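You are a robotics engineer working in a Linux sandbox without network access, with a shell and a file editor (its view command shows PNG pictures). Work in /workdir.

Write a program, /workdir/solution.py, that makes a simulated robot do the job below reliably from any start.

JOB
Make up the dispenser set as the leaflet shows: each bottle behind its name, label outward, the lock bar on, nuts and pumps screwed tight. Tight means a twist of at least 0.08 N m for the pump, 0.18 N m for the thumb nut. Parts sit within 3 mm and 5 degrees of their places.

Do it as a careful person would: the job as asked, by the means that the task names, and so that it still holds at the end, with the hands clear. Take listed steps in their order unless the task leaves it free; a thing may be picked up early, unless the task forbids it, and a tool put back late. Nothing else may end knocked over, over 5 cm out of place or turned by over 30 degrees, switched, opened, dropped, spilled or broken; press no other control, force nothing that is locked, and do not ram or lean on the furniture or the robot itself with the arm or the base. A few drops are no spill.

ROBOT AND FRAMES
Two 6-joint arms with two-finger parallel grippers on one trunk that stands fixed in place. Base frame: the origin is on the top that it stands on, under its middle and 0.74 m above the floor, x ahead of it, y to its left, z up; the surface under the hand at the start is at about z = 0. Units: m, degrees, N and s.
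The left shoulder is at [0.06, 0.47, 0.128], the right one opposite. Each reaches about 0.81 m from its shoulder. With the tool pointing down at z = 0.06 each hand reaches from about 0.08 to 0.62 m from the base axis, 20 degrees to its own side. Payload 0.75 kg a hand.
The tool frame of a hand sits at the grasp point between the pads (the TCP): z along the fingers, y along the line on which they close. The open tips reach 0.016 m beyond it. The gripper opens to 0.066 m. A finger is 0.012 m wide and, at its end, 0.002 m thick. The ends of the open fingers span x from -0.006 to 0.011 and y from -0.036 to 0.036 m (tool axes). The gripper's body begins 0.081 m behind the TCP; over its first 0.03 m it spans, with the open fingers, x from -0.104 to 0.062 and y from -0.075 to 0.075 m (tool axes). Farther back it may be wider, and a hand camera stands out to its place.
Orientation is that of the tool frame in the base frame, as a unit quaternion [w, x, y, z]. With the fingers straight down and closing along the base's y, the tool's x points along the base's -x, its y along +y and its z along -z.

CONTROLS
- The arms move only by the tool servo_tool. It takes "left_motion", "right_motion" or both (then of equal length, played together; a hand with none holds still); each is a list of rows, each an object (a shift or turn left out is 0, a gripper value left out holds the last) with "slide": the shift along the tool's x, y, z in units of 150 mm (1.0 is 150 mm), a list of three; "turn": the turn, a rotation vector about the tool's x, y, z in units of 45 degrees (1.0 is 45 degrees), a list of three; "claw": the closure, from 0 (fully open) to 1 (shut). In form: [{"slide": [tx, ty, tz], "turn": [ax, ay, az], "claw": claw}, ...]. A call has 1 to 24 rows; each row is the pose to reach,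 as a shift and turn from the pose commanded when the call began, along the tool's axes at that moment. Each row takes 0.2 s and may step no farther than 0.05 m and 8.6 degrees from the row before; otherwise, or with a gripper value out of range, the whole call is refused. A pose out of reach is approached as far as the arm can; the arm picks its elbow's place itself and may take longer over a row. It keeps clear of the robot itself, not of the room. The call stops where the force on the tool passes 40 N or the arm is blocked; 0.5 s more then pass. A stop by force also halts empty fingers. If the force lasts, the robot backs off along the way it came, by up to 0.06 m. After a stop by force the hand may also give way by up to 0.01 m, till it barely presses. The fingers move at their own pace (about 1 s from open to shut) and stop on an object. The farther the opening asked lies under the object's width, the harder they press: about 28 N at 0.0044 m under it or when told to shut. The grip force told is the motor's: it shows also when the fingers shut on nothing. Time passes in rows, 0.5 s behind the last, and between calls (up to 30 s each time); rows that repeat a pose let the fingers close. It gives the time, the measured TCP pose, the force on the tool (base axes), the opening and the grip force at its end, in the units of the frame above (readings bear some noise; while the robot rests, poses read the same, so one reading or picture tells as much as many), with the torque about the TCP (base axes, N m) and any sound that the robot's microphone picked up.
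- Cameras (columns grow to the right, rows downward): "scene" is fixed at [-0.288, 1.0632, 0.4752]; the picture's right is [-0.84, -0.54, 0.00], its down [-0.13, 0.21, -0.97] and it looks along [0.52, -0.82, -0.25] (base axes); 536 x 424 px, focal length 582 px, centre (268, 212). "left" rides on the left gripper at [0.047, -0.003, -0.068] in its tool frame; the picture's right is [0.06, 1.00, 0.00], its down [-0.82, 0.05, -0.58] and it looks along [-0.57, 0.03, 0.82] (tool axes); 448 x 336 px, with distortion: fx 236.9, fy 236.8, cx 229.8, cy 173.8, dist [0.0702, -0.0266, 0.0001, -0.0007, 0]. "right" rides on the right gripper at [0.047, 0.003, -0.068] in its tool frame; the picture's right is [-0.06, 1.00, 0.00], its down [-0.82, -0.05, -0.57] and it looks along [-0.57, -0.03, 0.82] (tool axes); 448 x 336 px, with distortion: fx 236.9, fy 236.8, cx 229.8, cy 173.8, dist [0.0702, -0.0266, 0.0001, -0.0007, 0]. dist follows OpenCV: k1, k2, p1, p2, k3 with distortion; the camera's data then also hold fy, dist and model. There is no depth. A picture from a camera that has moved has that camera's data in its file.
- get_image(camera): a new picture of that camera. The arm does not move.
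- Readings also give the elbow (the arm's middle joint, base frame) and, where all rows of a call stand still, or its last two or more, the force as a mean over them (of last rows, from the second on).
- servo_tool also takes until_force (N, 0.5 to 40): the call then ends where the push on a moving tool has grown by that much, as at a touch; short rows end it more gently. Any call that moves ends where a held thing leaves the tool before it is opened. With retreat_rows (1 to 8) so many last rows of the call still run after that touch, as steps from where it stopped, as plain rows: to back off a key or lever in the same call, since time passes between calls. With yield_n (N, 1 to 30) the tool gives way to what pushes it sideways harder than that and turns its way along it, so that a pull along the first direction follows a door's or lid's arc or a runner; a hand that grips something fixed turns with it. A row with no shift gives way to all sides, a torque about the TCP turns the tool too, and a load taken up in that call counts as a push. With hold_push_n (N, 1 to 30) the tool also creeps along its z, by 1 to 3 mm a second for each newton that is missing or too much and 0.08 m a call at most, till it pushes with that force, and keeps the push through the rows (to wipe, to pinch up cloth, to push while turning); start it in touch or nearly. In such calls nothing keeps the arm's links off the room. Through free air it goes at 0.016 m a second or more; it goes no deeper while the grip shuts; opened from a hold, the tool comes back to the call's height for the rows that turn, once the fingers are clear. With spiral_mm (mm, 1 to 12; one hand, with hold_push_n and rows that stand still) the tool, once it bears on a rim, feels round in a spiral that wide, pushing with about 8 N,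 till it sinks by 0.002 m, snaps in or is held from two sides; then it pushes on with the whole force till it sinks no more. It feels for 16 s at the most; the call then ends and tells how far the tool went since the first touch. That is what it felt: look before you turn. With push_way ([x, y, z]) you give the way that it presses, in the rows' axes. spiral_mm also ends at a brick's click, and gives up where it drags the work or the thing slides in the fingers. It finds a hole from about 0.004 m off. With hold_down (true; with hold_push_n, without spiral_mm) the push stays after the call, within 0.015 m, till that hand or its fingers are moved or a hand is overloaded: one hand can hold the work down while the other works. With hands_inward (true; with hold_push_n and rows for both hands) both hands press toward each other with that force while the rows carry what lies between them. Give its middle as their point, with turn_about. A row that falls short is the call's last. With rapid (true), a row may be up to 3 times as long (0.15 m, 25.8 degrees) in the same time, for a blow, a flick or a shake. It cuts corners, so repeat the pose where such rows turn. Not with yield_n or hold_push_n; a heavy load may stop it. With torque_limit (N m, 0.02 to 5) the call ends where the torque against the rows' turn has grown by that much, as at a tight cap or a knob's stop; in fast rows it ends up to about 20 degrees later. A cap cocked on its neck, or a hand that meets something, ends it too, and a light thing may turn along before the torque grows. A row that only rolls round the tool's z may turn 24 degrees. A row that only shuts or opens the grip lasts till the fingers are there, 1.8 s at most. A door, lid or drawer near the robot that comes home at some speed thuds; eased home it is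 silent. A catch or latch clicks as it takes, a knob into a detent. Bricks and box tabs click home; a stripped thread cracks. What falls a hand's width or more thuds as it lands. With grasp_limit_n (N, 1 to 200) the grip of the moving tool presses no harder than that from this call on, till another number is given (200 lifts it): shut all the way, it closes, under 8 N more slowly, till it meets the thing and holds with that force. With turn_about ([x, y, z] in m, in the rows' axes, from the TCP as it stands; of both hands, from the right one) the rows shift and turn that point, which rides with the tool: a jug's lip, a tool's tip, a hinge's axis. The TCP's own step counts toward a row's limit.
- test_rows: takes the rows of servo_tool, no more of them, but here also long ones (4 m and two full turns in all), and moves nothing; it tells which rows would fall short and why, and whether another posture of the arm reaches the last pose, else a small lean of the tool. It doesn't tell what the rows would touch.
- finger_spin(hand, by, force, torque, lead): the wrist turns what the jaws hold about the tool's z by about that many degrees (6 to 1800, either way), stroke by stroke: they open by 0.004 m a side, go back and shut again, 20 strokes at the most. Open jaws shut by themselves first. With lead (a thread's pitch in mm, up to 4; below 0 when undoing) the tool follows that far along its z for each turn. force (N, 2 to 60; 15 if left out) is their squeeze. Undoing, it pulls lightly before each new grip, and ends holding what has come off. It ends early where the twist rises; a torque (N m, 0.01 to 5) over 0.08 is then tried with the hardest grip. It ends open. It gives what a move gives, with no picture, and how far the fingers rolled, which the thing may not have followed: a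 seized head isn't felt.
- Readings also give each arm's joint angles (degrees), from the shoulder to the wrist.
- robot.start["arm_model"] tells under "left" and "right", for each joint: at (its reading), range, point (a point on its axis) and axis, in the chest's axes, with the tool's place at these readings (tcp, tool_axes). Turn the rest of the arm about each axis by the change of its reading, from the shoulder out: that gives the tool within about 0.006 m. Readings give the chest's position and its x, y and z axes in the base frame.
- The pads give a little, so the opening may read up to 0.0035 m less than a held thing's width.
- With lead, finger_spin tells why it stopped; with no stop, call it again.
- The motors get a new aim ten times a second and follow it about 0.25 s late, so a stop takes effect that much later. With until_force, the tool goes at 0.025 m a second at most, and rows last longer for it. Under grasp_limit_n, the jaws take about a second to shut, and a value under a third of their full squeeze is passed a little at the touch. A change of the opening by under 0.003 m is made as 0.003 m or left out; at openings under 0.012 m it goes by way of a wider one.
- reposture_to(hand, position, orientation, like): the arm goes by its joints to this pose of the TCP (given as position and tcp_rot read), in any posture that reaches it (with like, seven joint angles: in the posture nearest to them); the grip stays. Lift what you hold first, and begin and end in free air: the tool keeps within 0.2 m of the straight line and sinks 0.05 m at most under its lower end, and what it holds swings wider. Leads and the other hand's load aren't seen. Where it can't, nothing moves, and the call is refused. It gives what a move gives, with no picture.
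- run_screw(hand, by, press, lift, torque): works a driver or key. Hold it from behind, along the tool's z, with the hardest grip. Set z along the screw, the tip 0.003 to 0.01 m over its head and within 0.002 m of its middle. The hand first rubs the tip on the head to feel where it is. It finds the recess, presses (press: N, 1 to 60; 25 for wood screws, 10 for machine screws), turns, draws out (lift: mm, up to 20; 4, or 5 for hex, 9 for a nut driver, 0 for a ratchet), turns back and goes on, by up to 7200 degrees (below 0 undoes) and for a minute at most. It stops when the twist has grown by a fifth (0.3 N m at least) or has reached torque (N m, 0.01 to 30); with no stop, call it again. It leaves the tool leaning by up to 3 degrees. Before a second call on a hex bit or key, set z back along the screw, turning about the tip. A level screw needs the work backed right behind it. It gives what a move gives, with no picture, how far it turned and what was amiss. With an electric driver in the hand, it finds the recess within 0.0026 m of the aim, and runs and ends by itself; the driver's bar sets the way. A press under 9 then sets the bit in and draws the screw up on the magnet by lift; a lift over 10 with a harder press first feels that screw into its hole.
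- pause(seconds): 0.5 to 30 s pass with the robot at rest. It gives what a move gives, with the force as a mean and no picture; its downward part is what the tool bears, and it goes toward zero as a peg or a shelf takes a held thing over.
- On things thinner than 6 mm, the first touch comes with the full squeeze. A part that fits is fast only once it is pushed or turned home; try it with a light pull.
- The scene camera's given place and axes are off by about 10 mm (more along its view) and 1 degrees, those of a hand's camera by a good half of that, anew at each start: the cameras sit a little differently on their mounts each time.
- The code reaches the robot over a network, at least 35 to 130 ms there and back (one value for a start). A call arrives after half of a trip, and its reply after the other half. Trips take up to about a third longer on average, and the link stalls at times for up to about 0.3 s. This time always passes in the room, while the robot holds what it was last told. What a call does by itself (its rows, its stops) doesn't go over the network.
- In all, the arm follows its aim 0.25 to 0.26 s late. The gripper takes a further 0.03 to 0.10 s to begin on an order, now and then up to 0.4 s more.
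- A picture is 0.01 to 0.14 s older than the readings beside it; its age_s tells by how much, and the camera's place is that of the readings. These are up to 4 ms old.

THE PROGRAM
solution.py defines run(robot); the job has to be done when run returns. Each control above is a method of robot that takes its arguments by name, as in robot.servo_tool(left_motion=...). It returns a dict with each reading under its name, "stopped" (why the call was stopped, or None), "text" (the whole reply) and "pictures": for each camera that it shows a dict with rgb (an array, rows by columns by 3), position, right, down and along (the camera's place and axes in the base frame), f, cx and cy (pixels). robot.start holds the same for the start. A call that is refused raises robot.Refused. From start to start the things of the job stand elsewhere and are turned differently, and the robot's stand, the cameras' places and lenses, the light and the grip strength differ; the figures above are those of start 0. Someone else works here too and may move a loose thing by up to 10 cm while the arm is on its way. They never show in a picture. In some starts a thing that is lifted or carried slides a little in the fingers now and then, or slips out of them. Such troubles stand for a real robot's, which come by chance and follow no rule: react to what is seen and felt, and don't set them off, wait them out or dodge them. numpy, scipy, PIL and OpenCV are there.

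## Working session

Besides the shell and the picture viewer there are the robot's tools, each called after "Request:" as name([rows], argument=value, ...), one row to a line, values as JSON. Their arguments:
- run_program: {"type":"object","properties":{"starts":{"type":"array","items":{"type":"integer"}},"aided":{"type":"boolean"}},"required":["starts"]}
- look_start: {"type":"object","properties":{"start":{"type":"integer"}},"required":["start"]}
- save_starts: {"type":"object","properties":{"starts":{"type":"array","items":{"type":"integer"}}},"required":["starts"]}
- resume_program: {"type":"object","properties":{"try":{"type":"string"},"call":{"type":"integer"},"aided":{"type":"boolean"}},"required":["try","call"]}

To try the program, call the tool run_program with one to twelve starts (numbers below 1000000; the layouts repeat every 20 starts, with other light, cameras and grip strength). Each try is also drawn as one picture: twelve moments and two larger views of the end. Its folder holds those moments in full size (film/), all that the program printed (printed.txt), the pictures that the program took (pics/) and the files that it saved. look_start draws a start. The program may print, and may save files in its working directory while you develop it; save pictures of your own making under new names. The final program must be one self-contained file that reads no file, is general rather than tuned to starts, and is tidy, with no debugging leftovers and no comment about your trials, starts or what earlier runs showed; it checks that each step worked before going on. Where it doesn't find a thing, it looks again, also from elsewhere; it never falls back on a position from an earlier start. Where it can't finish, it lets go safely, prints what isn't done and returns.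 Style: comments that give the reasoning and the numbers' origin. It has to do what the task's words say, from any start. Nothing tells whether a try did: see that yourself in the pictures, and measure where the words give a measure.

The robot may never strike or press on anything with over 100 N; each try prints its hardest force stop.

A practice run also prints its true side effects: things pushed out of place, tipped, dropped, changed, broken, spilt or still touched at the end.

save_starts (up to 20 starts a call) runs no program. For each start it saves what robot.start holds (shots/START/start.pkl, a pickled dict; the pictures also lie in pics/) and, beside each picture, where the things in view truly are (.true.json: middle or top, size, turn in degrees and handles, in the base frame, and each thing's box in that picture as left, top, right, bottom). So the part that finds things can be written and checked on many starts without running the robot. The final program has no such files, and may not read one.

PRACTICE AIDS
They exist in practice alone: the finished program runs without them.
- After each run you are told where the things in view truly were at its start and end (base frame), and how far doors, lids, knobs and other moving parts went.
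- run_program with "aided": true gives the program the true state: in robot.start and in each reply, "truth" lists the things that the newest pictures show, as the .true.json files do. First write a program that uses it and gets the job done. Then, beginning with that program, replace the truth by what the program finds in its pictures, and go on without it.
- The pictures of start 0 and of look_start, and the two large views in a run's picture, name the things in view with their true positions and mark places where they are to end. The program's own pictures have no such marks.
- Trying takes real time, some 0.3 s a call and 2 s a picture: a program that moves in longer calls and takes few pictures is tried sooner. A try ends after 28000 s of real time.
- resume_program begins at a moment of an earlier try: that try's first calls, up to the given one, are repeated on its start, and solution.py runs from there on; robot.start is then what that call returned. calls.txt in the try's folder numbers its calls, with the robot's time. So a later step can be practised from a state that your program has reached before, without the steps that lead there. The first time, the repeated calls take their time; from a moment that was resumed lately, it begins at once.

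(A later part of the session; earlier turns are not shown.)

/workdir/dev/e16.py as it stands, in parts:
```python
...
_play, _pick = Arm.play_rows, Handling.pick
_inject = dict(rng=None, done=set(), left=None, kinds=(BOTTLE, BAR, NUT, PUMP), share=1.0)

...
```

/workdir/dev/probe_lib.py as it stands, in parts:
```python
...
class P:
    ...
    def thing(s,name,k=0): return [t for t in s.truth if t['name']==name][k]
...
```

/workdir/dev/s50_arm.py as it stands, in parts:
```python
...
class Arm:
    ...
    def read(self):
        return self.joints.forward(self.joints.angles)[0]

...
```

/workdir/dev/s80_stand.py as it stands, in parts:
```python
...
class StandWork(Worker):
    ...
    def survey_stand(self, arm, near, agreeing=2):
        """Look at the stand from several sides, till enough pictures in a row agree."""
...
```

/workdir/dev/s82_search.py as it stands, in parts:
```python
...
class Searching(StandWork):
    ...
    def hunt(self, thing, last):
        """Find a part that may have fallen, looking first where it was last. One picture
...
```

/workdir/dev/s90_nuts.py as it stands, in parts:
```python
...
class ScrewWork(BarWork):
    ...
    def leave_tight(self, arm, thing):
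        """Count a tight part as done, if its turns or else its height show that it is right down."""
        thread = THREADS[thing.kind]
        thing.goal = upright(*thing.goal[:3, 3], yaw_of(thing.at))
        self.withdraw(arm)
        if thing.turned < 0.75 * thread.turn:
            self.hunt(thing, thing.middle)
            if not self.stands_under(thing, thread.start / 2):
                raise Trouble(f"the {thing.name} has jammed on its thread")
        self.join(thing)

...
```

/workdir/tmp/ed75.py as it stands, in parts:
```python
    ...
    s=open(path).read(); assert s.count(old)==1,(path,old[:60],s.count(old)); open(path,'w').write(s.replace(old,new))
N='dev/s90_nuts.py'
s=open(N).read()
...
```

```bash
cd /workdir && for s in 241 255 243; do echo == $s; grep -n "TROUBLE\|PROVOKE\|caught\|standing on\|hunted\|screwed\|tighten\|DONE\|'by': -" runs/077_start$s/dev.txt | cut -c1-200 | tail -n +9; done
```

```text
== 241
438:290 PROVOKE 0 1136.4210917535058
462:317 stroke {'by': -199.8197, 'total': 852.5353, 'torque': -0.09, 'opening': 0.0245}
469:325 stroke {'by': -194.9745, 'total': 853.2258, 'torque': -0.11, 'opening': 0.0245}
487:344 tighten {'twists': [0.0, 0.12, 0.17, 0.19, 0.18, 0.15], 'friction': 0.11}
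512:370 tighten {'twists': [0.0, 0.14, 0.16, 0.12, 0.11, 0.12, 0.05, -0.02, 0.0, 0.07, 0.07, 0.09], 'friction': 0.11}
537:396 tighten {'twists': [0.0, 0.17, 0.09, 0.06, 0.06, 0.03, -0.02, -0.03, 0.02, 0.1, 0.16, 0.18], 'friction': 0.11}
566:426 tighten {'twists': [0.0, 0.11, 0.13, 0.08, 0.07, 0.08, 0.02, -0.02, 0.0, 0.13, 0.19, 0.17], 'friction': 0.11}
590:451 tighten {'twists': [0.0, 0.13, 0.12, 0.12, 0.07, 0.08, 0.01, 0.0, -0.04, 0.04, 0.11, 0.16], 'friction': 0.11}
612:474 tighten {'twists': [0.0, 0.12, 0.18, 0.13, 0.06, 0.1, 0.0, 0.0, -0.07, -0.02, 0.11, 0.16], 'friction': 0.11}
613:475 TROUBLE {'text': 'the thumb nut does not get tight'}
638:496 stroke {'by': -57.5704, 'total': 1260.1007, 'torque': 0.07, 'opening': 0.0}
651:510 stroke {'by': -1.6984, 'total': 1260.942, 'torque': -0.13, 'opening': 0.0248}
674:534 tighten {'twists': [0.0, 0.18, 0.15, 0.11, 0.07, 0.06, 0.07, -0.01, -0.05, 0.03, 0.12, 0.19], 'friction': 0.11}
697:558 tighten {'twists': [0.0, 0.11, 0.14, 0.15, 0.13, 0.05, 0.04, 0.02, 0.06, 0.13, 0.21, 0.2], 'friction': 0.11}
719:581 tighten {'twists': [0.0, 0.17, 0.12, 0.1, 0.09, 0.06, 0.05, -0.01, 0.08, 0.11, 0.18, 0.13], 'friction': 0.11}
744:607 tighten {'twists': [0.0, 0.18, 0.15, 0.11, 0.07, 0.01, 0.03, 0.0, 0.0, 0.07, 0.15, 0.18], 'friction': 0.11}
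769:633 tighten {'twists': [0.0, 0.15, 0.17, 0.14, 0.08, 0.05, 0.01, 0.0, 0.02, 0.07, 0.18, 0.18], 'friction': 0.11}
793:658 tighten {'twists': [0.0, 0.17, 0.12, 0.11, 0.1, 0.06, 0.09, 0.0, -0.03, 0.05, 0.13, 0.2], 'friction': 0.11}
794:659 screwed {'total': 1521.5849}
802:666 hunted {'name': 'thumb nut', 'at': '[93.2 -10.9 115.0] yaw -0.6 tilt 0.8'}
804:666 TROUBLE {'text': 'the thumb nut has jammed on its thread'}
828:687 stroke {'by': -3.333, 'total': 1521.03, 'torque': -0.16, 'opening': 0.0245}
837:697 stroke {'by': -1.8906, 'total': 1521.1531, 'torque': -0.19, 'opening': 0.0246}
860:721 tighten {'twists': [0.0, 0.19, 0.18, 0.12, 0.1, 0.07, 0.06, -0.03, -0.05, 0.06, 0.14, 0.2], 'friction': 0.11}
888:750 tighten {'twists': [0.0, 0.17, 0.18, 0.16, 0.11, 0.09, 0.05, 0.0, -0.03, 0.07, 0.07, 0.15], 'friction': 0.11}
917:780 tighten {'twists': [0.0, 0.17, 0.1, 0.15, 0.12, 0.11, 0.04, 0.0, -0.01, 0.11, 0.19, 0.21], 'friction': 0.11}
943:807 tighten {'twists': [0.0, 0.22, 0.16, 0.12, 0.09, 0.1, 0.07, 0.03, -0.01, -0.01, 0.11, 0.22], 'friction': 0.11}
944:808 screwed {'total': 1661.4227}
946:809 DONE {'step': 'the first thumb nut'}
1080:930 tighten {'twists': [0.0, 0.175, 0.145, 0.145, 0.105, 0.085, 0.035, -0.005, 0.025, 0.055, 0.145, 0.195], 'friction': 0.105}
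1106:957 tighten {'twists': [0.0, 0.105, 0.045, 0.055, -0.045, -0.055, 0.005, 0.095, 0.145, 0.125, 0.145, 0.125], 'friction': 0.105}
1129:981 tighten {'twists': [0.0, 0.145, 0.185, 0.105, 0.115, 0.105, 0.065, 0.085, 0.035, -0.065, 0.105, 0.155], 'friction': 0.105}
1156:1009 tighten {'twists': [0.0, 0.135, 0.115, 0.075, 0.045, 0.065, 0.015, 0.005, 0.025, 0.105, 0.195, 0.145], 'friction': 0.105}
1157:1010 screwed {'total': 2374.5319}
1159:1011 DONE {'step': 'the second thumb nut'}
1244:1071 PROVOKE 2 324.7300689772424
1274:1103 stroke {'by': -171.1297, 'total': 255.5339, 'torque': -0.11, 'opening': 0.0304}
1286:1116 stroke {'by': -169.3608, 'total': 256.3475, 'torque': -0.06, 'opening': 0.0302}
1317:1149 tighten {'twists': [0.0, 0.0, 0.27], 'friction': 0.1}
1318:1150 screwed {'total': 436.202}
1326:1157 hunted {'name': 'pump', 'at': '[150.5 -3.5 121.7] yaw -5.5 tilt 3.1'}
1328:1157 DONE {'step': 'the pump of the shampoo bottle'}
1455:1261 tighten {'twists': [0.0, 0.135, 0.145, 0.145, 0.165], 'friction': 0.085}
1456:1262 screwed {'total': 721.3531}
1458:1263 DONE {'step': 'the pump of the conditioner bottle'}
1546:1325 PROVOKE 4 335.5096359150791
1576:1357 stroke {'by': -131.7317, 'total': 251.4488, 'torque': -0.08, 'opening': 0.0302}
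1588:1370 stroke {'by': -134.1607, 'total': 251.9188, 'torque': -0.06, 'opening': 0.0302}
1608:1391 tighten {'twists': [0.0, 0.06, 0.38], 'friction': 0.08}
1609:1392 screwed {'total': 391.9709}
1618:1400 hunted {'name': 'pump', 'at': '[282.6 21.7 125.2] yaw -16.2 tilt 5.8'}
1620:1400 TROUBLE {'text': 'the pump has jammed on its thread'}
1650:1425 stroke {'by': -25.1089, 'total': 370.5969, 'torque': -0.11, 'opening': 0.0302}
1660:1436 stroke {'by': -27.5925, 'total': 369.7341, 'torque': -0.09, 'opening': 0.0302}
1685:1462 tighten {'twists': [0.0, -0.005, 0.085, 0.135, 0.295], 'friction': 0.105}
1686:1463 screwed {'total': 408.0307}
1694:1470 hunted {'name': 'pump', 'at': '[278.7 18.7 121.1] yaw -16.1 tilt 0.6'}
1696:1470 DONE {'step': 'the pump of the body wash bottle'}
== 255
495:307 PROVOKE 0 1134.936706385505
518:333 stroke {'by': -189.7746, 'total': 851.3468, 'torque': -0.09, 'opening': 0.0241}
526:342 stroke {'by': -194.1663, 'total': 851.4445, 'torque': -0.14, 'opening': 0.0245}
544:361 tighten {'twists': [0.0, 0.11, 0.12, 0.22, 0.21, 0.27, 0.3], 'friction': 0.11}
545:362 screwed {'total': 1053.9348}
553:369 hunted {'name': 'thumb nut', 'at': '[339.1 20.9 115.7] yaw -2.8 tilt 1.8'}
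555:369 TROUBLE {'text': 'the thumb nut has jammed on its thread'}
578:388 stroke {'by': -3.394, 'total': 1053.5308, 'torque': -0.19, 'opening': 0.0245}
588:399 stroke {'by': -5.5996, 'total': 1053.6651, 'torque': -0.21, 'opening': 0.0245}
605:417 tighten {'twists': [0.0, 0.16, 0.18, 0.21, 0.28], 'friction': 0.11}
606:418 screwed {'total': 1071.8242}
614:425 hunted {'name': 'thumb nut', 'at': '[338.5 21.5 114.6] yaw -21.4 tilt 2.4'}
616:425 DONE {'step': 'the first thumb nut'}
624:431 TROUBLE {'text': 'the thumb nut is no longer where it was seen'}
647:449 TROUBLE {'text': 'the left arm was stopped: stopped in row 20 (left hand): the held thing left the tool; the commanded pose '}
658:460 hunted {'name': 'thumb nut', 'at': '[285.1 147.0 -2.9] yaw 0.2 tilt 2.3'}
769:558 tighten {'twists': [0.0, 0.29, 0.29, 0.38], 'friction': 0.11}
770:559 screwed {'total': 2196.2856}
772:560 DONE {'step': 'the second thumb nut'}
863:626 PROVOKE 2 337.89244519413717
886:651 stroke {'by': -134.5052, 'total': 256.5021, 'torque': -0.16, 'opening': 0.0308}
900:666 stroke {'by': -141.6182, 'total': 256.6145, 'torque': -0.08, 'opening': 0.031}
928:696 tighten {'twists': [0.0, 0.09, 0.18], 'friction': 0.1}
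929:697 screwed {'total': 398.1924}
938:705 hunted {'name': 'pump', 'at': '[282.1 12.1 120.2] yaw 177.2 tilt 0.8'}
940:705 DONE {'step': 'the pump of the shampoo bottle'}
1067:809 tighten {'twists': [0.0, 0.135, 0.105, 0.135, 0.125, 0.485], 'friction': 0.105}
1068:810 screwed {'total': 734.6093}
1070:811 DONE {'step': 'the pump of the conditioner bottle'}
1156:870 PROVOKE 4 330.29721382396235
1187:903 stroke {'by': -139.8579, 'total': 255.0263, 'torque': -0.12, 'opening': 0.031}
1201:918 stroke {'by': -143.4787, 'total': 255.2094, 'torque': -0.1, 'opening': 0.0308}
1221:939 tighten {'twists': [0.0, -0.005, 0.145, 0.135, 0.355], 'friction': 0.105}
1222:940 screwed {'total': 406.5529}
1230:947 hunted {'name': 'pump', 'at': '[153.6 -11.4 122.7] yaw 179.8 tilt 0.5'}
1232:947 DONE {'step': 'the pump of the body wash bottle'}
== 243
425:276 PROVOKE 0 1136.4344157072796
449:303 stroke {'by': -186.2198, 'total': 851.2374, 'torque': -0.07, 'opening': 0.0243}
457:312 stroke {'by': -179.1359, 'total': 851.6876, 'torque': -0.08, 'opening': 0.0245}
478:334 tighten {'twists': [0.0, 0.11, 0.12, 0.17, 0.16, 0.23, 0.24], 'friction': 0.1}
479:335 screwed {'total': 1044.7694}
487:342 hunted {'name': 'thumb nut', 'at': '[326.5 43.2 115.9] yaw -0.6 tilt 2.9'}
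489:342 DONE {'step': 'the first thumb nut'}
609:449 tighten {'twists': [0.0, 0.2, 0.27, 0.29, 0.35], 'friction': 0.1}
610:450 screwed {'total': 2194.5877}
612:451 DONE {'step': 'the second thumb nut'}
708:517 PROVOKE 2 344.67173566415624
738:549 stroke {'by': -128.5126, 'total': 268.6253, 'torque': -0.11, 'opening': 0.031}
750:562 stroke {'by': -122.5802, 'total': 267.4674, 'torque': -0.07, 'opening': 0.031}
777:590 tighten {'twists': [0.0, 0.02, 0.06, 0.06, 0.08, 0.12, 0.13, 0.13, 0.13, 0.23], 'friction': 0.07}
778:591 screwed {'total': 399.1562}
787:599 hunted {'name': 'pump', 'at': '[271.5 29.5 120.5] yaw -173.3 tilt 1.4'}
789:599 DONE {'step': 'the pump of the shampoo bottle'}
912:696 tighten {'twists': [0.0, 0.11, 0.16], 'friction': 0.07}
913:697 screwed {'total': 728.7091}
915:698 DONE {'step': 'the pump of the conditioner bottle'}
995:754 PROVOKE 4 331.58396014925995
1023:784 stroke {'by': -189.7276, 'total': 255.7459, 'torque': -0.09, 'opening': 0.031}
1044:807 stroke {'by': -188.0248, 'total': 256.603, 'torque': -0.1, 'opening': 0.031}
1061:825 tighten {'twists': [0.0, -0.03, 0.25], 'friction': 0.08}
1062:826 screwed {'total': 457.5005}
1070:833 hunted {'name': 'pump', 'at': '[147.5 -5.4 122.2] yaw 137.7 tilt 2.8'}
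1072:833 DONE {'step': 'the pump of the body wash bottle'}
```

View /workdir/runs/077_start243/film.png

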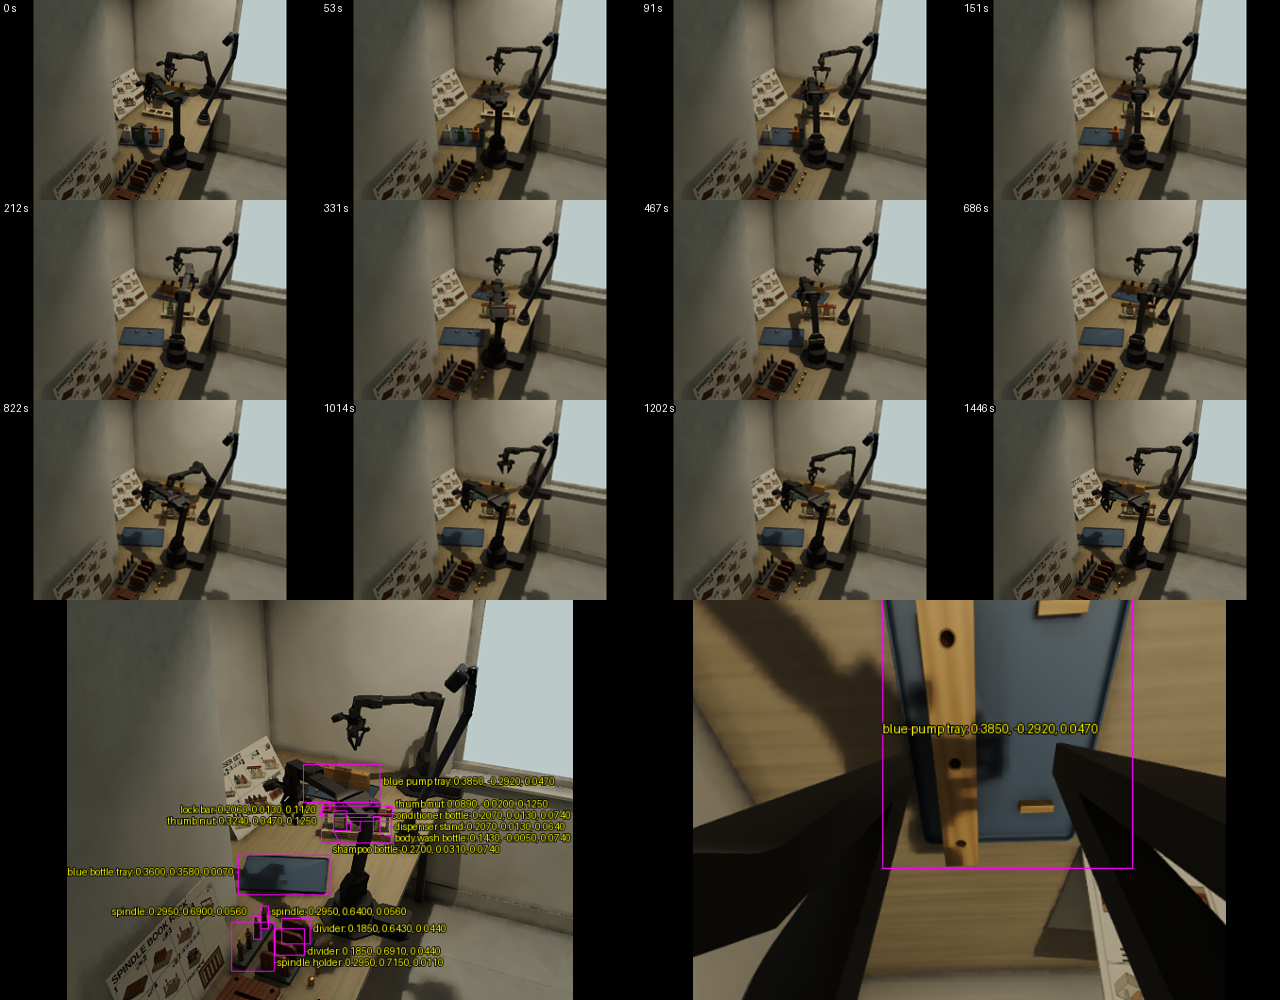

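```bash
cd /workdir && for s in 241 255 243; do echo == $s; grep -A2 "hunted" runs/077_start$s/dev.txt | grep -v "^--" | cut -c1-130 ; done; sed -n 790,804p runs/077_start241/dev.txt | cut -c1-200; sed -n 1606,1620p runs/077_start241/dev.txt | cut -c1-200; grep -n "def track_stand" -A28 dev/s80_stand.py; grep -n "def survey_stand" -A25 dev/s80_stand.py
```

```text
== 241
666 hunted {'name': 'thumb nut', 'at': '[93.2 -10.9 115.0] yaw -0.6 tilt 0.8'}
666 measure {'off': [[-1.1, 9.1, -0.7]], 'turn': [0.7, -0.5, -176.4]}
666 TROUBLE {'text': 'the thumb nut has jammed on its thread'}
1157 hunted {'name': 'pump', 'at': '[150.5 -3.5 121.7] yaw -5.5 tilt 3.1'}
1157 measure {'off': [[1.5, -0.3, 1.6]], 'turn': [-2.6, -1.2, 22.7]}
1157 DONE {'step': 'the pump of the shampoo bottle'}
1400 hunted {'name': 'pump', 'at': '[282.6 21.7 125.2] yaw -16.2 tilt 5.8'}
1400 measure {'off': [[2.9, 1.8, 4.7]], 'turn': [2.2, -5.2, -14.0]}
1400 TROUBLE {'text': 'the pump has jammed on its thread'}
1470 hunted {'name': 'pump', 'at': '[278.7 18.7 121.1] yaw -16.1 tilt 0.6'}
1470 measure {'off': [[-0.9, -0.3, 0.6]], 'turn': [0.0, 0.7, 14.8]}
1470 DONE {'step': 'the pump of the body wash bottle'}
== 255
369 hunted {'name': 'thumb nut', 'at': '[339.1 20.9 115.7] yaw -2.8 tilt 1.8'}
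369 measure {'off': [[-1.2, -9.4, -0.6]], 'turn': [-0.6, 2.1, 71.7]}
369 TROUBLE {'text': 'the thumb nut has jammed on its thread'}
425 hunted {'name': 'thumb nut', 'at': '[338.5 21.5 114.6] yaw -21.4 tilt 2.4'}
425 measure {'off': [[0.9, 0.9, -1.5]], 'turn': [-2.3, 1.4, -0.5]}
425 DONE {'step': 'the first thumb nut'}
460 hunted {'name': 'thumb nut', 'at': '[285.1 147.0 -2.9] yaw 0.2 tilt 2.3'}
460 measure {'off': [[-213.9, -133.2, -118.6]], 'turn': [0.7, 3.8, 169.8]}
461 l go [285.0 146.0 172.8] hd -40 lean 2 off [-0.6 2.1 -6.8] [0.8 0.6 0.0] F [-2.3 4.5 -1.5] lag [0.2 -0.3 -1.1 -0.1 0.3 0.4] mv
705 hunted {'name': 'pump', 'at': '[282.1 12.1 120.2] yaw 177.2 tilt 0.8'}
705 measure {'off': [[0.4, 0.9, -0.5]], 'turn': [-1.0, 0.0, 0.3]}
705 DONE {'step': 'the pump of the shampoo bottle'}
947 hunted {'name': 'pump', 'at': '[153.6 -11.4 122.7] yaw 179.8 tilt 0.5'}
947 measure {'off': [[-0.7, 0.4, 1.6]], 'turn': [0.2, 0.4, 3.3]}
947 DONE {'step': 'the pump of the body wash bottle'}
== 243
342 hunted {'name': 'thumb nut', 'at': '[326.5 43.2 115.9] yaw -0.6 tilt 2.9'}
342 measure {'off': [[-0.4, -3.9, -0.3]], 'turn': [-1.1, 2.8, 63.3]}
342 DONE {'step': 'the first thumb nut'}
599 hunted {'name': 'pump', 'at': '[271.5 29.5 120.5] yaw -173.3 tilt 1.4'}
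599 measure {'off': [[0.8, 0.0, 0.0]], 'turn': [-1.5, -0.4, -0.3]}
599 DONE {'step': 'the pump of the shampoo bottle'}
833 hunted {'name': 'pump', 'at': '[147.5 -5.4 122.2] yaw 137.7 tilt 2.8'}
833 measure {'off': [[-2.0, 0.8, 1.9]], 'turn': [1.4, 2.1, 1.4]}
833 DONE {'step': 'the pump of the body wash bottle'}
656 stroke {'by': 2.9167, 'total': 1516.0487, 'torque': 0.16, 'opening': 0.0246}
657 stroke {'by': 2.7295, 'total': 1518.7783, 'torque': 0.24, 'opening': 0.0246}
658 stroke {'by': 2.8066, 'total': 1521.5849, 'torque': 0.31, 'opening': 0.0246}
658 tighten {'twists': [0.0, 0.17, 0.12, 0.11, 0.1, 0.06, 0.09, 0.0, -0.03, 0.05, 0.13, 0.2], 'friction': 0.11}
659 screwed {'total': 1521.5849}
660 r go [93.1 -16.5 172.6] hd -147 lean 0 off [0.2 -0.1 -3.1] [-0.4 -0.1 -0.0] F [0.2 0.8 -2.4] lag [-0.2 -1.7 -0.9 0.1 0.1 -0.4] mv [0.0 -0.6 -5.4 -0.1 6.4 -0.1] 
661 r go [92.5 -99.3 211.0] hd 85 lean 12 off [-0.5 -0.9 -0.6] [-0.2 -0.1 0.1] F [1.0 5.7 1.9] lag [-0.4 -1.2 -0.1 0.2 -0.2 0.3] mv [-1.4 -23.8 24.4 1.2 -11.1 126.3] 
662    examine thumb nut [93.6 -6.9 114.3] yaw 0.3 tilt 6.3 r0.70/v1.0
663 r go [76.1 -15.2 216.9] hd 21 lean 12 off [3.9 -0.9 -3.1] [-0.6 -0.2 -0.6] F [0.7 -5.6 -2.5] lag [0.4 -0.5 -1.0 0.0 0.0 0.2] mv [7.5 20.8 -28.0 -11.4 14.9 72.6] 
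664    examine thumb nut [95.5 -12.1 117.2] yaw 3.6 tilt 3.2 r0.74/v1.0 r0.70/v1.0
665 r go [108.6 -28.1 219.9] hd 131 lean 12 off [0.0 -0.1 -5.1] [-0.9 -0.1 -0.0] F [0.0 7.4 3.0] lag [-0.4 -1.6 0.0 0.3 -0.3 -0.5] mv [-12.5 -4.3 5.9 19.8 -4.9 -123.1] 
666    examine thumb nut [93.2 -10.9 115.0] yaw -0.6 tilt 0.8 r0.70/v1.0 r0.72/v0.9 r0.71/v0.9
666 hunted {'name': 'thumb nut', 'at': '[93.2 -10.9 115.0] yaw -0.6 tilt 0.8'}
666 measure {'off': [[-1.1, 9.1, -0.7]], 'turn': [0.7, -0.5, -176.4]}
666 TROUBLE {'text': 'the thumb nut has jammed on its thread'}
1390 stroke {'by': 2.5594, 'total': 389.8717, 'torque': 0.14, 'opening': 0.0302}
1391 stroke {'by': 2.0992, 'total': 391.9709, 'torque': 0.46, 'opening': 0.0302}
1391 tighten {'twists': [0.0, 0.06, 0.38], 'friction': 0.08}
1392 screwed {'total': 391.9709}
1393 r go [279.8 21.8 199.7] hd 86 lean 2 off [-0.1 -0.6 -1.4] [-0.2 0.1 0.0] F [-4.4 -10.4 -4.3] lag [0.1 -0.4 -1.3 -0.1 0.2 0.2] mv [-0.0 1.3 -13.0 0.0 9.9 -0.0] 
1394 r go [330.0 -320.0 240.0] hd -0 lean 0 off [-1.5 0.8 -2.9] [-0.3 0.2 -0.1] F [3.9 2.2 1.6] lag [-0.4 -0.9 -0.4 0.2 0.1 -0.0] mv [-36.6 -51.5 67.8 -0.1 -14.4 49.5] 
1395 l go [242.6 96.0 205.6] hd -64 lean 12 off [1.0 0.0 -3.7] [0.7 0.2 0.6] F [-0.1 -1.1 1.9] lag [0.1 -0.8 0.4 0.2 -0.4 -0.6] mv [34.8 13.6 -7.8 -0.8 -16.8 -28.5] 
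1396    examine pump [280.3 17.3 121.0] yaw -14.5 tilt 1.7 r0.63/v1.0
1397 l go [234.5 16.2 271.1] hd 1 lean 12 off [0.7 -0.7 -7.1] [1.1 0.2 0.6] F [-1.3 7.2 -3.9] lag [0.1 -0.9 -0.5 0.1 -0.3 -0.1] mv [9.6 23.6 -46.9 -11.4 31.1 70.9] 
1398    examine pump [282.4 19.5 118.8] yaw -15.4 tilt 0.6 r0.51/v1.0 r0.63/v1.0
1399 l go [297.2 63.3 268.9] hd -109 lean 12 off [-2.0 -3.8 -9.3] [1.2 0.4 0.1] F [5.1 -7.8 3.0] lag [-0.7 -1.7 0.1 0.4 -0.1 -0.9] mv [-17.0 -8.1 13.9 20.5 -9.6 -122.1] 
1400    examine pump [282.6 21.7 125.2] yaw -16.2 tilt 5.8 r0.57/v1.0 r0.52/v1.0 r0.56/v1.0
1400 hunted {'name': 'pump', 'at': '[282.6 21.7 125.2] yaw -16.2 tilt 5.8'}
1400 measure {'off': [[2.9, 1.8, 4.7]], 'turn': [2.2, -5.2, -14.0]}
1400 TROUBLE {'text': 'the pump has jammed on its thread'}
25:    def track_stand(self, view, least=0.45):
26-        """Look for the stand where it was, unless it fits clearly better a little way off."""
27-        fit, steady = self.refit(view, self.stand), self.belief.cov.copy()
28-        if fit.rating < 0.55 or fit.surprise > 12:      # a good fit is rated 0.6 to 0.85
29-            self.stand.loosen(25 * NUDGE)
30-            pushed = self.refit(view, self.stand)
31-            note("pushed", steady=fit.rating, pushed=pushed.rating)  #DEV
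32-            if pushed.rating > max(fit.rating + 0.04, 0.5):
33-                fit = pushed
34-            else:
35-                self.belief.cov = steady
36-        if 0.45 < fit.rating < 0.65:    # one pocket along, half of its edges fit as well
37-            spread = 25 * NUDGE + spread_of(1, 0.3)
38-            matches = [view.fit(self.stand.shape, fit.at @ pose((x, 0, 0)), spread).match
39-                       for x in (0, -PITCH, PITCH)]
40-            if max(matches) > max(matches[0] + 0.08, 0.6):
41-                note("alias", matches=np.array(matches))  #DEV
42-                return False
43-        return self.track(view, self.stand, least, fit)
44-
45-    def find_stand(self, view, near):
46-        """Search the picture for the stand within 0.13 m of a place."""
47-        before = self.stand.pose
48-        if not self.find(view, self.stand, [Rest(self.stand.kind, 0, sure=(0.7, 0.15))], near, 0.13):
49-            return False
50-        # Its shape is the same end for end; a shift by hand does not turn it right round.
51-        if abs(wrap(yaw_of(self.stand.pose) - yaw_of(before))) > 90 * DEG:
52-            self.stand.turn(np.pi)
53-        return True
55:    def survey_stand(self, arm, near, agreeing=2):
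56-        """Look at the stand from several sides, till enough pictures in a row agree."""
57-        run = 0
58-        for turn, distance, lean in ((0, 0.36, 15), (-55, 0.3, 5), (45, 0.3, 15), (0, 0.27, 0),
59-                                     (-30, 0.42, 20), (25, 0.42, 20), (-70, 0.33, 10), (70, 0.33, 10)):
60-            point = self.stand.middle if run else np.r_[near[:2], DECK]
61-            heading = self.outward(arm, point) + arm.sign * turn * DEG
62-            view = self.look_at(arm, point, heading, distance, lean * DEG)
63-            if view is None:
64-                continue
65-            if self.stand.known and self.track_stand(view):
66-                run += 1
67-                self.note_trays(view)
68-                if run >= agreeing:
69-                    return
70-            else:
71-                run = int(self.find_stand(view, point))
72-        raise Trouble("the stand was not found")
73-
74-    def note_trays(self, view):
75-        """Keep where the picture shows blue, at the trays' height, in the strip between the arms."""
76-        blue = cv2.erode((view.coloured("blue") & view.free).astype(np.uint8), np.ones((5, 5), np.uint8))
77-        rays = view.ray(4 * np.argwhere(blue[::4, ::4])[:, ::-1]) @ view.arm.camera.pose[:3, :3].T
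78-        eye, rays = view.arm.camera.pose[:3, 3], rays[rays[:, 2] < -0.5]
79-        points = eye + rays * (0.01 - eye[2]) / rays[:, 2:]
80-        self.trays = np.vstack([self.trays, points[(np.abs(points[:, 1]) < 0.2) & (points[:, 0] < 0.45)]])
```

```bash
cd /workdir && python3 - <<'E'
def sub(f,a,b):
    s=open(f).read(); assert s.count(a)==1,(f,a,s.count(a)); open(f,'w').write(s.replace(a,b))
f='dev/s90_nuts.py'
sub(f,'''        if thing.turned < 0.75 * thread.turn:
            self.hunt(thing, thing.middle)
''','''        if thing.turned < 0.75 * thread.turn:
            self.survey_stand(arm, self.stand.middle, 1)
            self.hunt(thing, thing.middle)
''')
E
sed "s/kinds=(BOTTLE, BAR, NUT, PUMP)/kinds=(NUT, PUMP, BAR)/" dev/e16.py > dev/e31.py; python3 build.py dev/e31.py; for r in runs/04[5-9]_start* runs/05[3-6]_start*; do n=$(grep -c "INJECTED" $r/dev.txt 2>/dev/null); [ "$n" != 0 ] && echo $r drops $n $(tail -1 $r/printed.txt | cut -c1-150); done
```

```text
2715 lines
runs/049_start100 drops 7 The hands are not clear, as the right hand cannot reach [0.229 0.197 0.06 ].
runs/049_start102 drops 9 The dispenser set is made up.
runs/053_start225 drops KeyError: 'left_position'
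runs/054_start225 drops Refused: row 1 steps farther than a row can; nothing moved
runs/055_start225 drops redo j -52.8 tq 0.21 0.18 o 0.0245 21.7 [(-96.0, [0.116, 0.135])] [-167.0]
runs/056_start225 drops on j -60.4 tq 0.27 o 0.0249 [-95.0]
```

Request:
run_program(starts=[100,102,247,255], aided=true)

```text
start 100: the program ran to its end; ended at 1389 s after 709 calls; force stops 0; side effects: none; picture: runs/078_start100/film.png
truly, at the start (base frame, m): dispenser stand middle [0.373, 0.031, 0.064], turned -15.0 degrees; shampoo bottle middle [0.365, 0.382, 0.068], turned -88.0 degrees; conditioner bottle middle [0.465, 0.386, 0.068], turned -88.0 degrees; body wash bottle middle [0.265, 0.377, 0.068], turned -88.0 degrees; lock bar middle [0.384, -0.241, 0.024], turned -1.0 degrees; pump middle [0.291, -0.329, 0.074], turned -91.0 degrees; pump middle [0.376, -0.33, 0.074], turned -91.0 degrees; pump middle [0.461, -0.332, 0.074], turned -91.0 degrees; thumb nut middle [0.318, 0.295, 0.016], turned 2.0 degrees; thumb nut middle [0.418, 0.299, 0.016], turned 2.0 degrees; blue pump tray middle [0.383, -0.286, 0.047], turned -91.0 degrees; blue bottle tray middle [0.366, 0.347, 0.007], turned -88.0 degrees; dispenser leaflet middle [0.691, -0.036, 0.133], turned -85.0 degrees
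truly, at the end (base frame, m): dispenser stand middle [0.223, -0.002, 0.064], turned 9.0 degrees; shampoo bottle middle [0.158, -0.013, 0.074], turned 9.0 degrees; conditioner bottle middle [0.222, -0.001, 0.074], turned 9.0 degrees; body wash bottle middle [0.287, 0.009, 0.074], turned 10.0 degrees; lock bar middle [0.223, -0.003, 0.112], turned 9.0 degrees; pump middle [0.291, -0.329, 0.074], turned -91.0 degrees; pump middle [0.376, -0.33, 0.074], turned -91.0 degrees; pump middle [0.46, -0.332, 0.074], turned -92.0 degrees; thumb nut middle [0.102, -0.022, 0.125], turned -73.0 degrees; thumb nut middle [0.343, 0.018, 0.125], turned 98.0 degrees; blue pump tray middle [0.383, -0.286, 0.047], turned -91.0 degrees; blue bottle tray middle [0.366, 0.347, 0.007], turned -88.0 degrees; spindle middle [0.295, 0.64, 0.056], turned 0.0 degrees; divider middle [0.185, 0.643, 0.044], turned -90.0 degrees; spindle middle [0.295, 0.69, 0.056], turned 0.0 degrees; divider middle [0.185, 0.691, 0.044], turned -90.0 degrees
Gave up, as the left arm was stopped: left hand out of reach, approached as far as the arm can. Not done: the pump of the shampoo bottle, the pump of the conditioner bottle, the pump of the body wash bottle.

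start 102: the program ran to its end; ended at 2153 s after 1207 calls; force stops 0; side effects: none; picture: runs/078_start102/film.png
truly, at the start (base frame, m): dispenser stand middle [0.334, 0.048, 0.064], turned 0.0 degrees; shampoo bottle middle [0.345, 0.354, 0.068], turned -80.0 degrees; conditioner bottle middle [0.443, 0.37, 0.068], turned -80.0 degrees; body wash bottle middle [0.246, 0.337, 0.068], turned -80.0 degrees; lock bar middle [0.37, -0.178, 0.024], turned -7.0 degrees; pump middle [0.268, -0.256, 0.074], turned -97.0 degrees; pump middle [0.353, -0.267, 0.074], turned -97.0 degrees; pump middle [0.437, -0.277, 0.074], turned -97.0 degrees; thumb nut middle [0.31, 0.261, 0.016], turned 10.0 degrees; thumb nut middle [0.408, 0.278, 0.016], turned 10.0 degrees; blue pump tray middle [0.365, -0.223, 0.047], turned -97.0 degrees; blue bottle tray middle [0.35, 0.319, 0.007], turned -80.0 degrees; dispenser leaflet middle [0.698, -0.009, 0.133], turned -83.0 degrees
truly, at the end (base frame, m): dispenser stand middle [0.216, 0.019, 0.064], turned 16.0 degrees; shampoo bottle middle [0.152, 0.0, 0.074], turned 16.0 degrees; conditioner bottle middle [0.216, 0.019, 0.074], turned 14.0 degrees; body wash bottle middle [0.28, 0.037, 0.074], turned 14.0 degrees; lock bar middle [0.215, 0.019, 0.112], turned 16.0 degrees; pump middle [0.21, 0.021, 0.1], turned -109.0 degrees; pump middle [0.286, 0.04, 0.1], turned 114.0 degrees; pump middle [0.153, -0.006, 0.1], turned 6.0 degrees; thumb nut middle [0.099, -0.014, 0.125], turned 45.0 degrees; thumb nut middle [0.334, 0.052, 0.125], turned 100.0 degrees; blue bottle tray middle [0.351, 0.318, 0.007], turned -80.0 degrees; blue pump tray middle [0.365, -0.223, 0.047], turned -97.0 degrees;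 spindle middle [0.295, 0.64, 0.056], turned 0.0 degrees; divider middle [0.185, 0.643, 0.044], turned -90.0 degrees; spindle middle [0.295, 0.69, 0.056], turned 0.0 degrees; divider middle [0.185, 0.691, 0.044], turned -90.0 degrees
The dispenser set is made up.

start 247: the program ran to its end; ended at 964 s after 560 calls; force stops 0; side effects: none; picture: runs/078_start247/film.png
truly, at the start (base frame, m): dispenser stand middle [0.379, -0.006, 0.064], turned 142.0 degrees; shampoo bottle middle [0.355, 0.347, 0.068], turned -86.0 degrees; conditioner bottle middle [0.455, 0.354, 0.068], turned -86.0 degrees; body wash bottle middle [0.255, 0.339, 0.068], turned -86.0 degrees; lock bar middle [0.382, -0.245, 0.024], turned -6.0 degrees; pump middle [0.281, -0.325, 0.074], turned -96.0 degrees; pump middle [0.366, -0.334, 0.074], turned -96.0 degrees; pump middle [0.45, -0.343, 0.074], turned -96.0 degrees; thumb nut middle [0.311, 0.258, 0.016], turned 4.0 degrees; thumb nut middle [0.411, 0.265, 0.016], turned 4.0 degrees; blue pump tray middle [0.377, -0.29, 0.047], turned -96.0 degrees; blue bottle tray middle [0.358, 0.312, 0.007], turned -86.0 degrees; dispenser leaflet middle [0.679, 0.115, 0.133], turned -92.0 degrees
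truly, at the end (base frame, m): dispenser stand middle [0.222, 0.001, 0.064], turned -168.0 degrees; shampoo bottle middle [0.287, 0.014, 0.074], turned -168.0 degrees; conditioner bottle middle [0.223, 0.001, 0.074], turned -168.0 degrees; body wash bottle middle [0.157, -0.012, 0.074], turned -169.0 degrees; lock bar middle [0.221, 0.001, 0.112], turned 12.0 degrees; pump middle [0.281, -0.325, 0.074], turned -96.0 degrees; pump middle [0.366, -0.334, 0.074], turned -96.0 degrees; pump middle [0.45, -0.343, 0.074], turned -96.0 degrees; thumb nut middle [0.342, 0.026, 0.125], turned -54.0 degrees; thumb nut middle [0.059, 0.008, 0.013], turned 71.0 degrees; blue pump tray middle [0.377, -0.29, 0.047], turned -96.0 degrees; blue bottle tray middle [0.357, 0.314, 0.007], turned -86.0 degrees; spindle middle [0.295, 0.64, 0.056], turned 0.0 degrees; divider middle [0.185, 0.643, 0.044], turned -90.0 degrees; spindle middle [0.295, 0.69, 0.056], turned 0.0 degrees; dispenser leaflet middle [0.679, 0.115, 0.133], turned -92.0 degrees
Gave up, as there is no way to take the thumb nut. Not done: the second thumb nut, the pump of the shampoo bottle, the pump of the conditioner bottle, the pump of the body wash bottle.

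start 255: the program ran to its end; ended at 1945 s after 1017 calls; force stops 0; side effects: none; picture: runs/078_start255/film.png
truly, at the start (base frame, m): dispenser stand middle [0.349, 0.014, 0.064], turned -178.0 degrees; shampoo bottle middle [0.377, 0.351, 0.068], turned -97.0 degrees; conditioner bottle middle [0.476, 0.338, 0.068], turned -97.0 degrees; body wash bottle middle [0.278, 0.364, 0.068], turned -97.0 degrees; lock bar middle [0.359, -0.166, 0.024], turned -2.0 degrees; pump middle [0.264, -0.252, 0.074], turned -92.0 degrees; pump middle [0.349, -0.255, 0.074], turned -92.0 degrees; pump middle [0.434, -0.259, 0.074], turned -92.0 degrees; thumb nut middle [0.316, 0.273, 0.016], turned -7.0 degrees; thumb nut middle [0.415, 0.26, 0.016], turned -7.0 degrees; blue pump tray middle [0.357, -0.211, 0.047], turned -92.0 degrees; blue bottle tray middle [0.372, 0.317, 0.007], turned -97.0 degrees; dispenser leaflet middle [0.685, 0.061, 0.133], turned -86.0 degrees
truly, at the end (base frame, m): dispenser stand middle [0.219, 0.0, 0.064], turned -170.0 degrees; shampoo bottle middle [0.284, 0.012, 0.074], turned -172.0 degrees; conditioner bottle middle [0.219, 0.0, 0.074], turned -171.0 degrees; body wash bottle middle [0.154, -0.011, 0.074], turned -171.0 degrees; lock bar middle [0.219, 0.001, 0.112], turned 10.0 degrees; pump middle [0.284, 0.019, 0.1], turned 176.0 degrees; pump middle [0.153, -0.005, 0.1], turned -169.0 degrees; pump middle [0.218, 0.007, 0.1], turned -172.0 degrees; thumb nut middle [0.339, 0.022, 0.125], turned -141.0 degrees; thumb nut middle [0.099, -0.022, 0.125], turned 98.0 degrees; blue pump tray middle [0.357, -0.211, 0.047], turned -92.0 degrees; blue bottle tray middle [0.372, 0.317, 0.007], turned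 -97.0 degrees
The dispenser set is made up.
```

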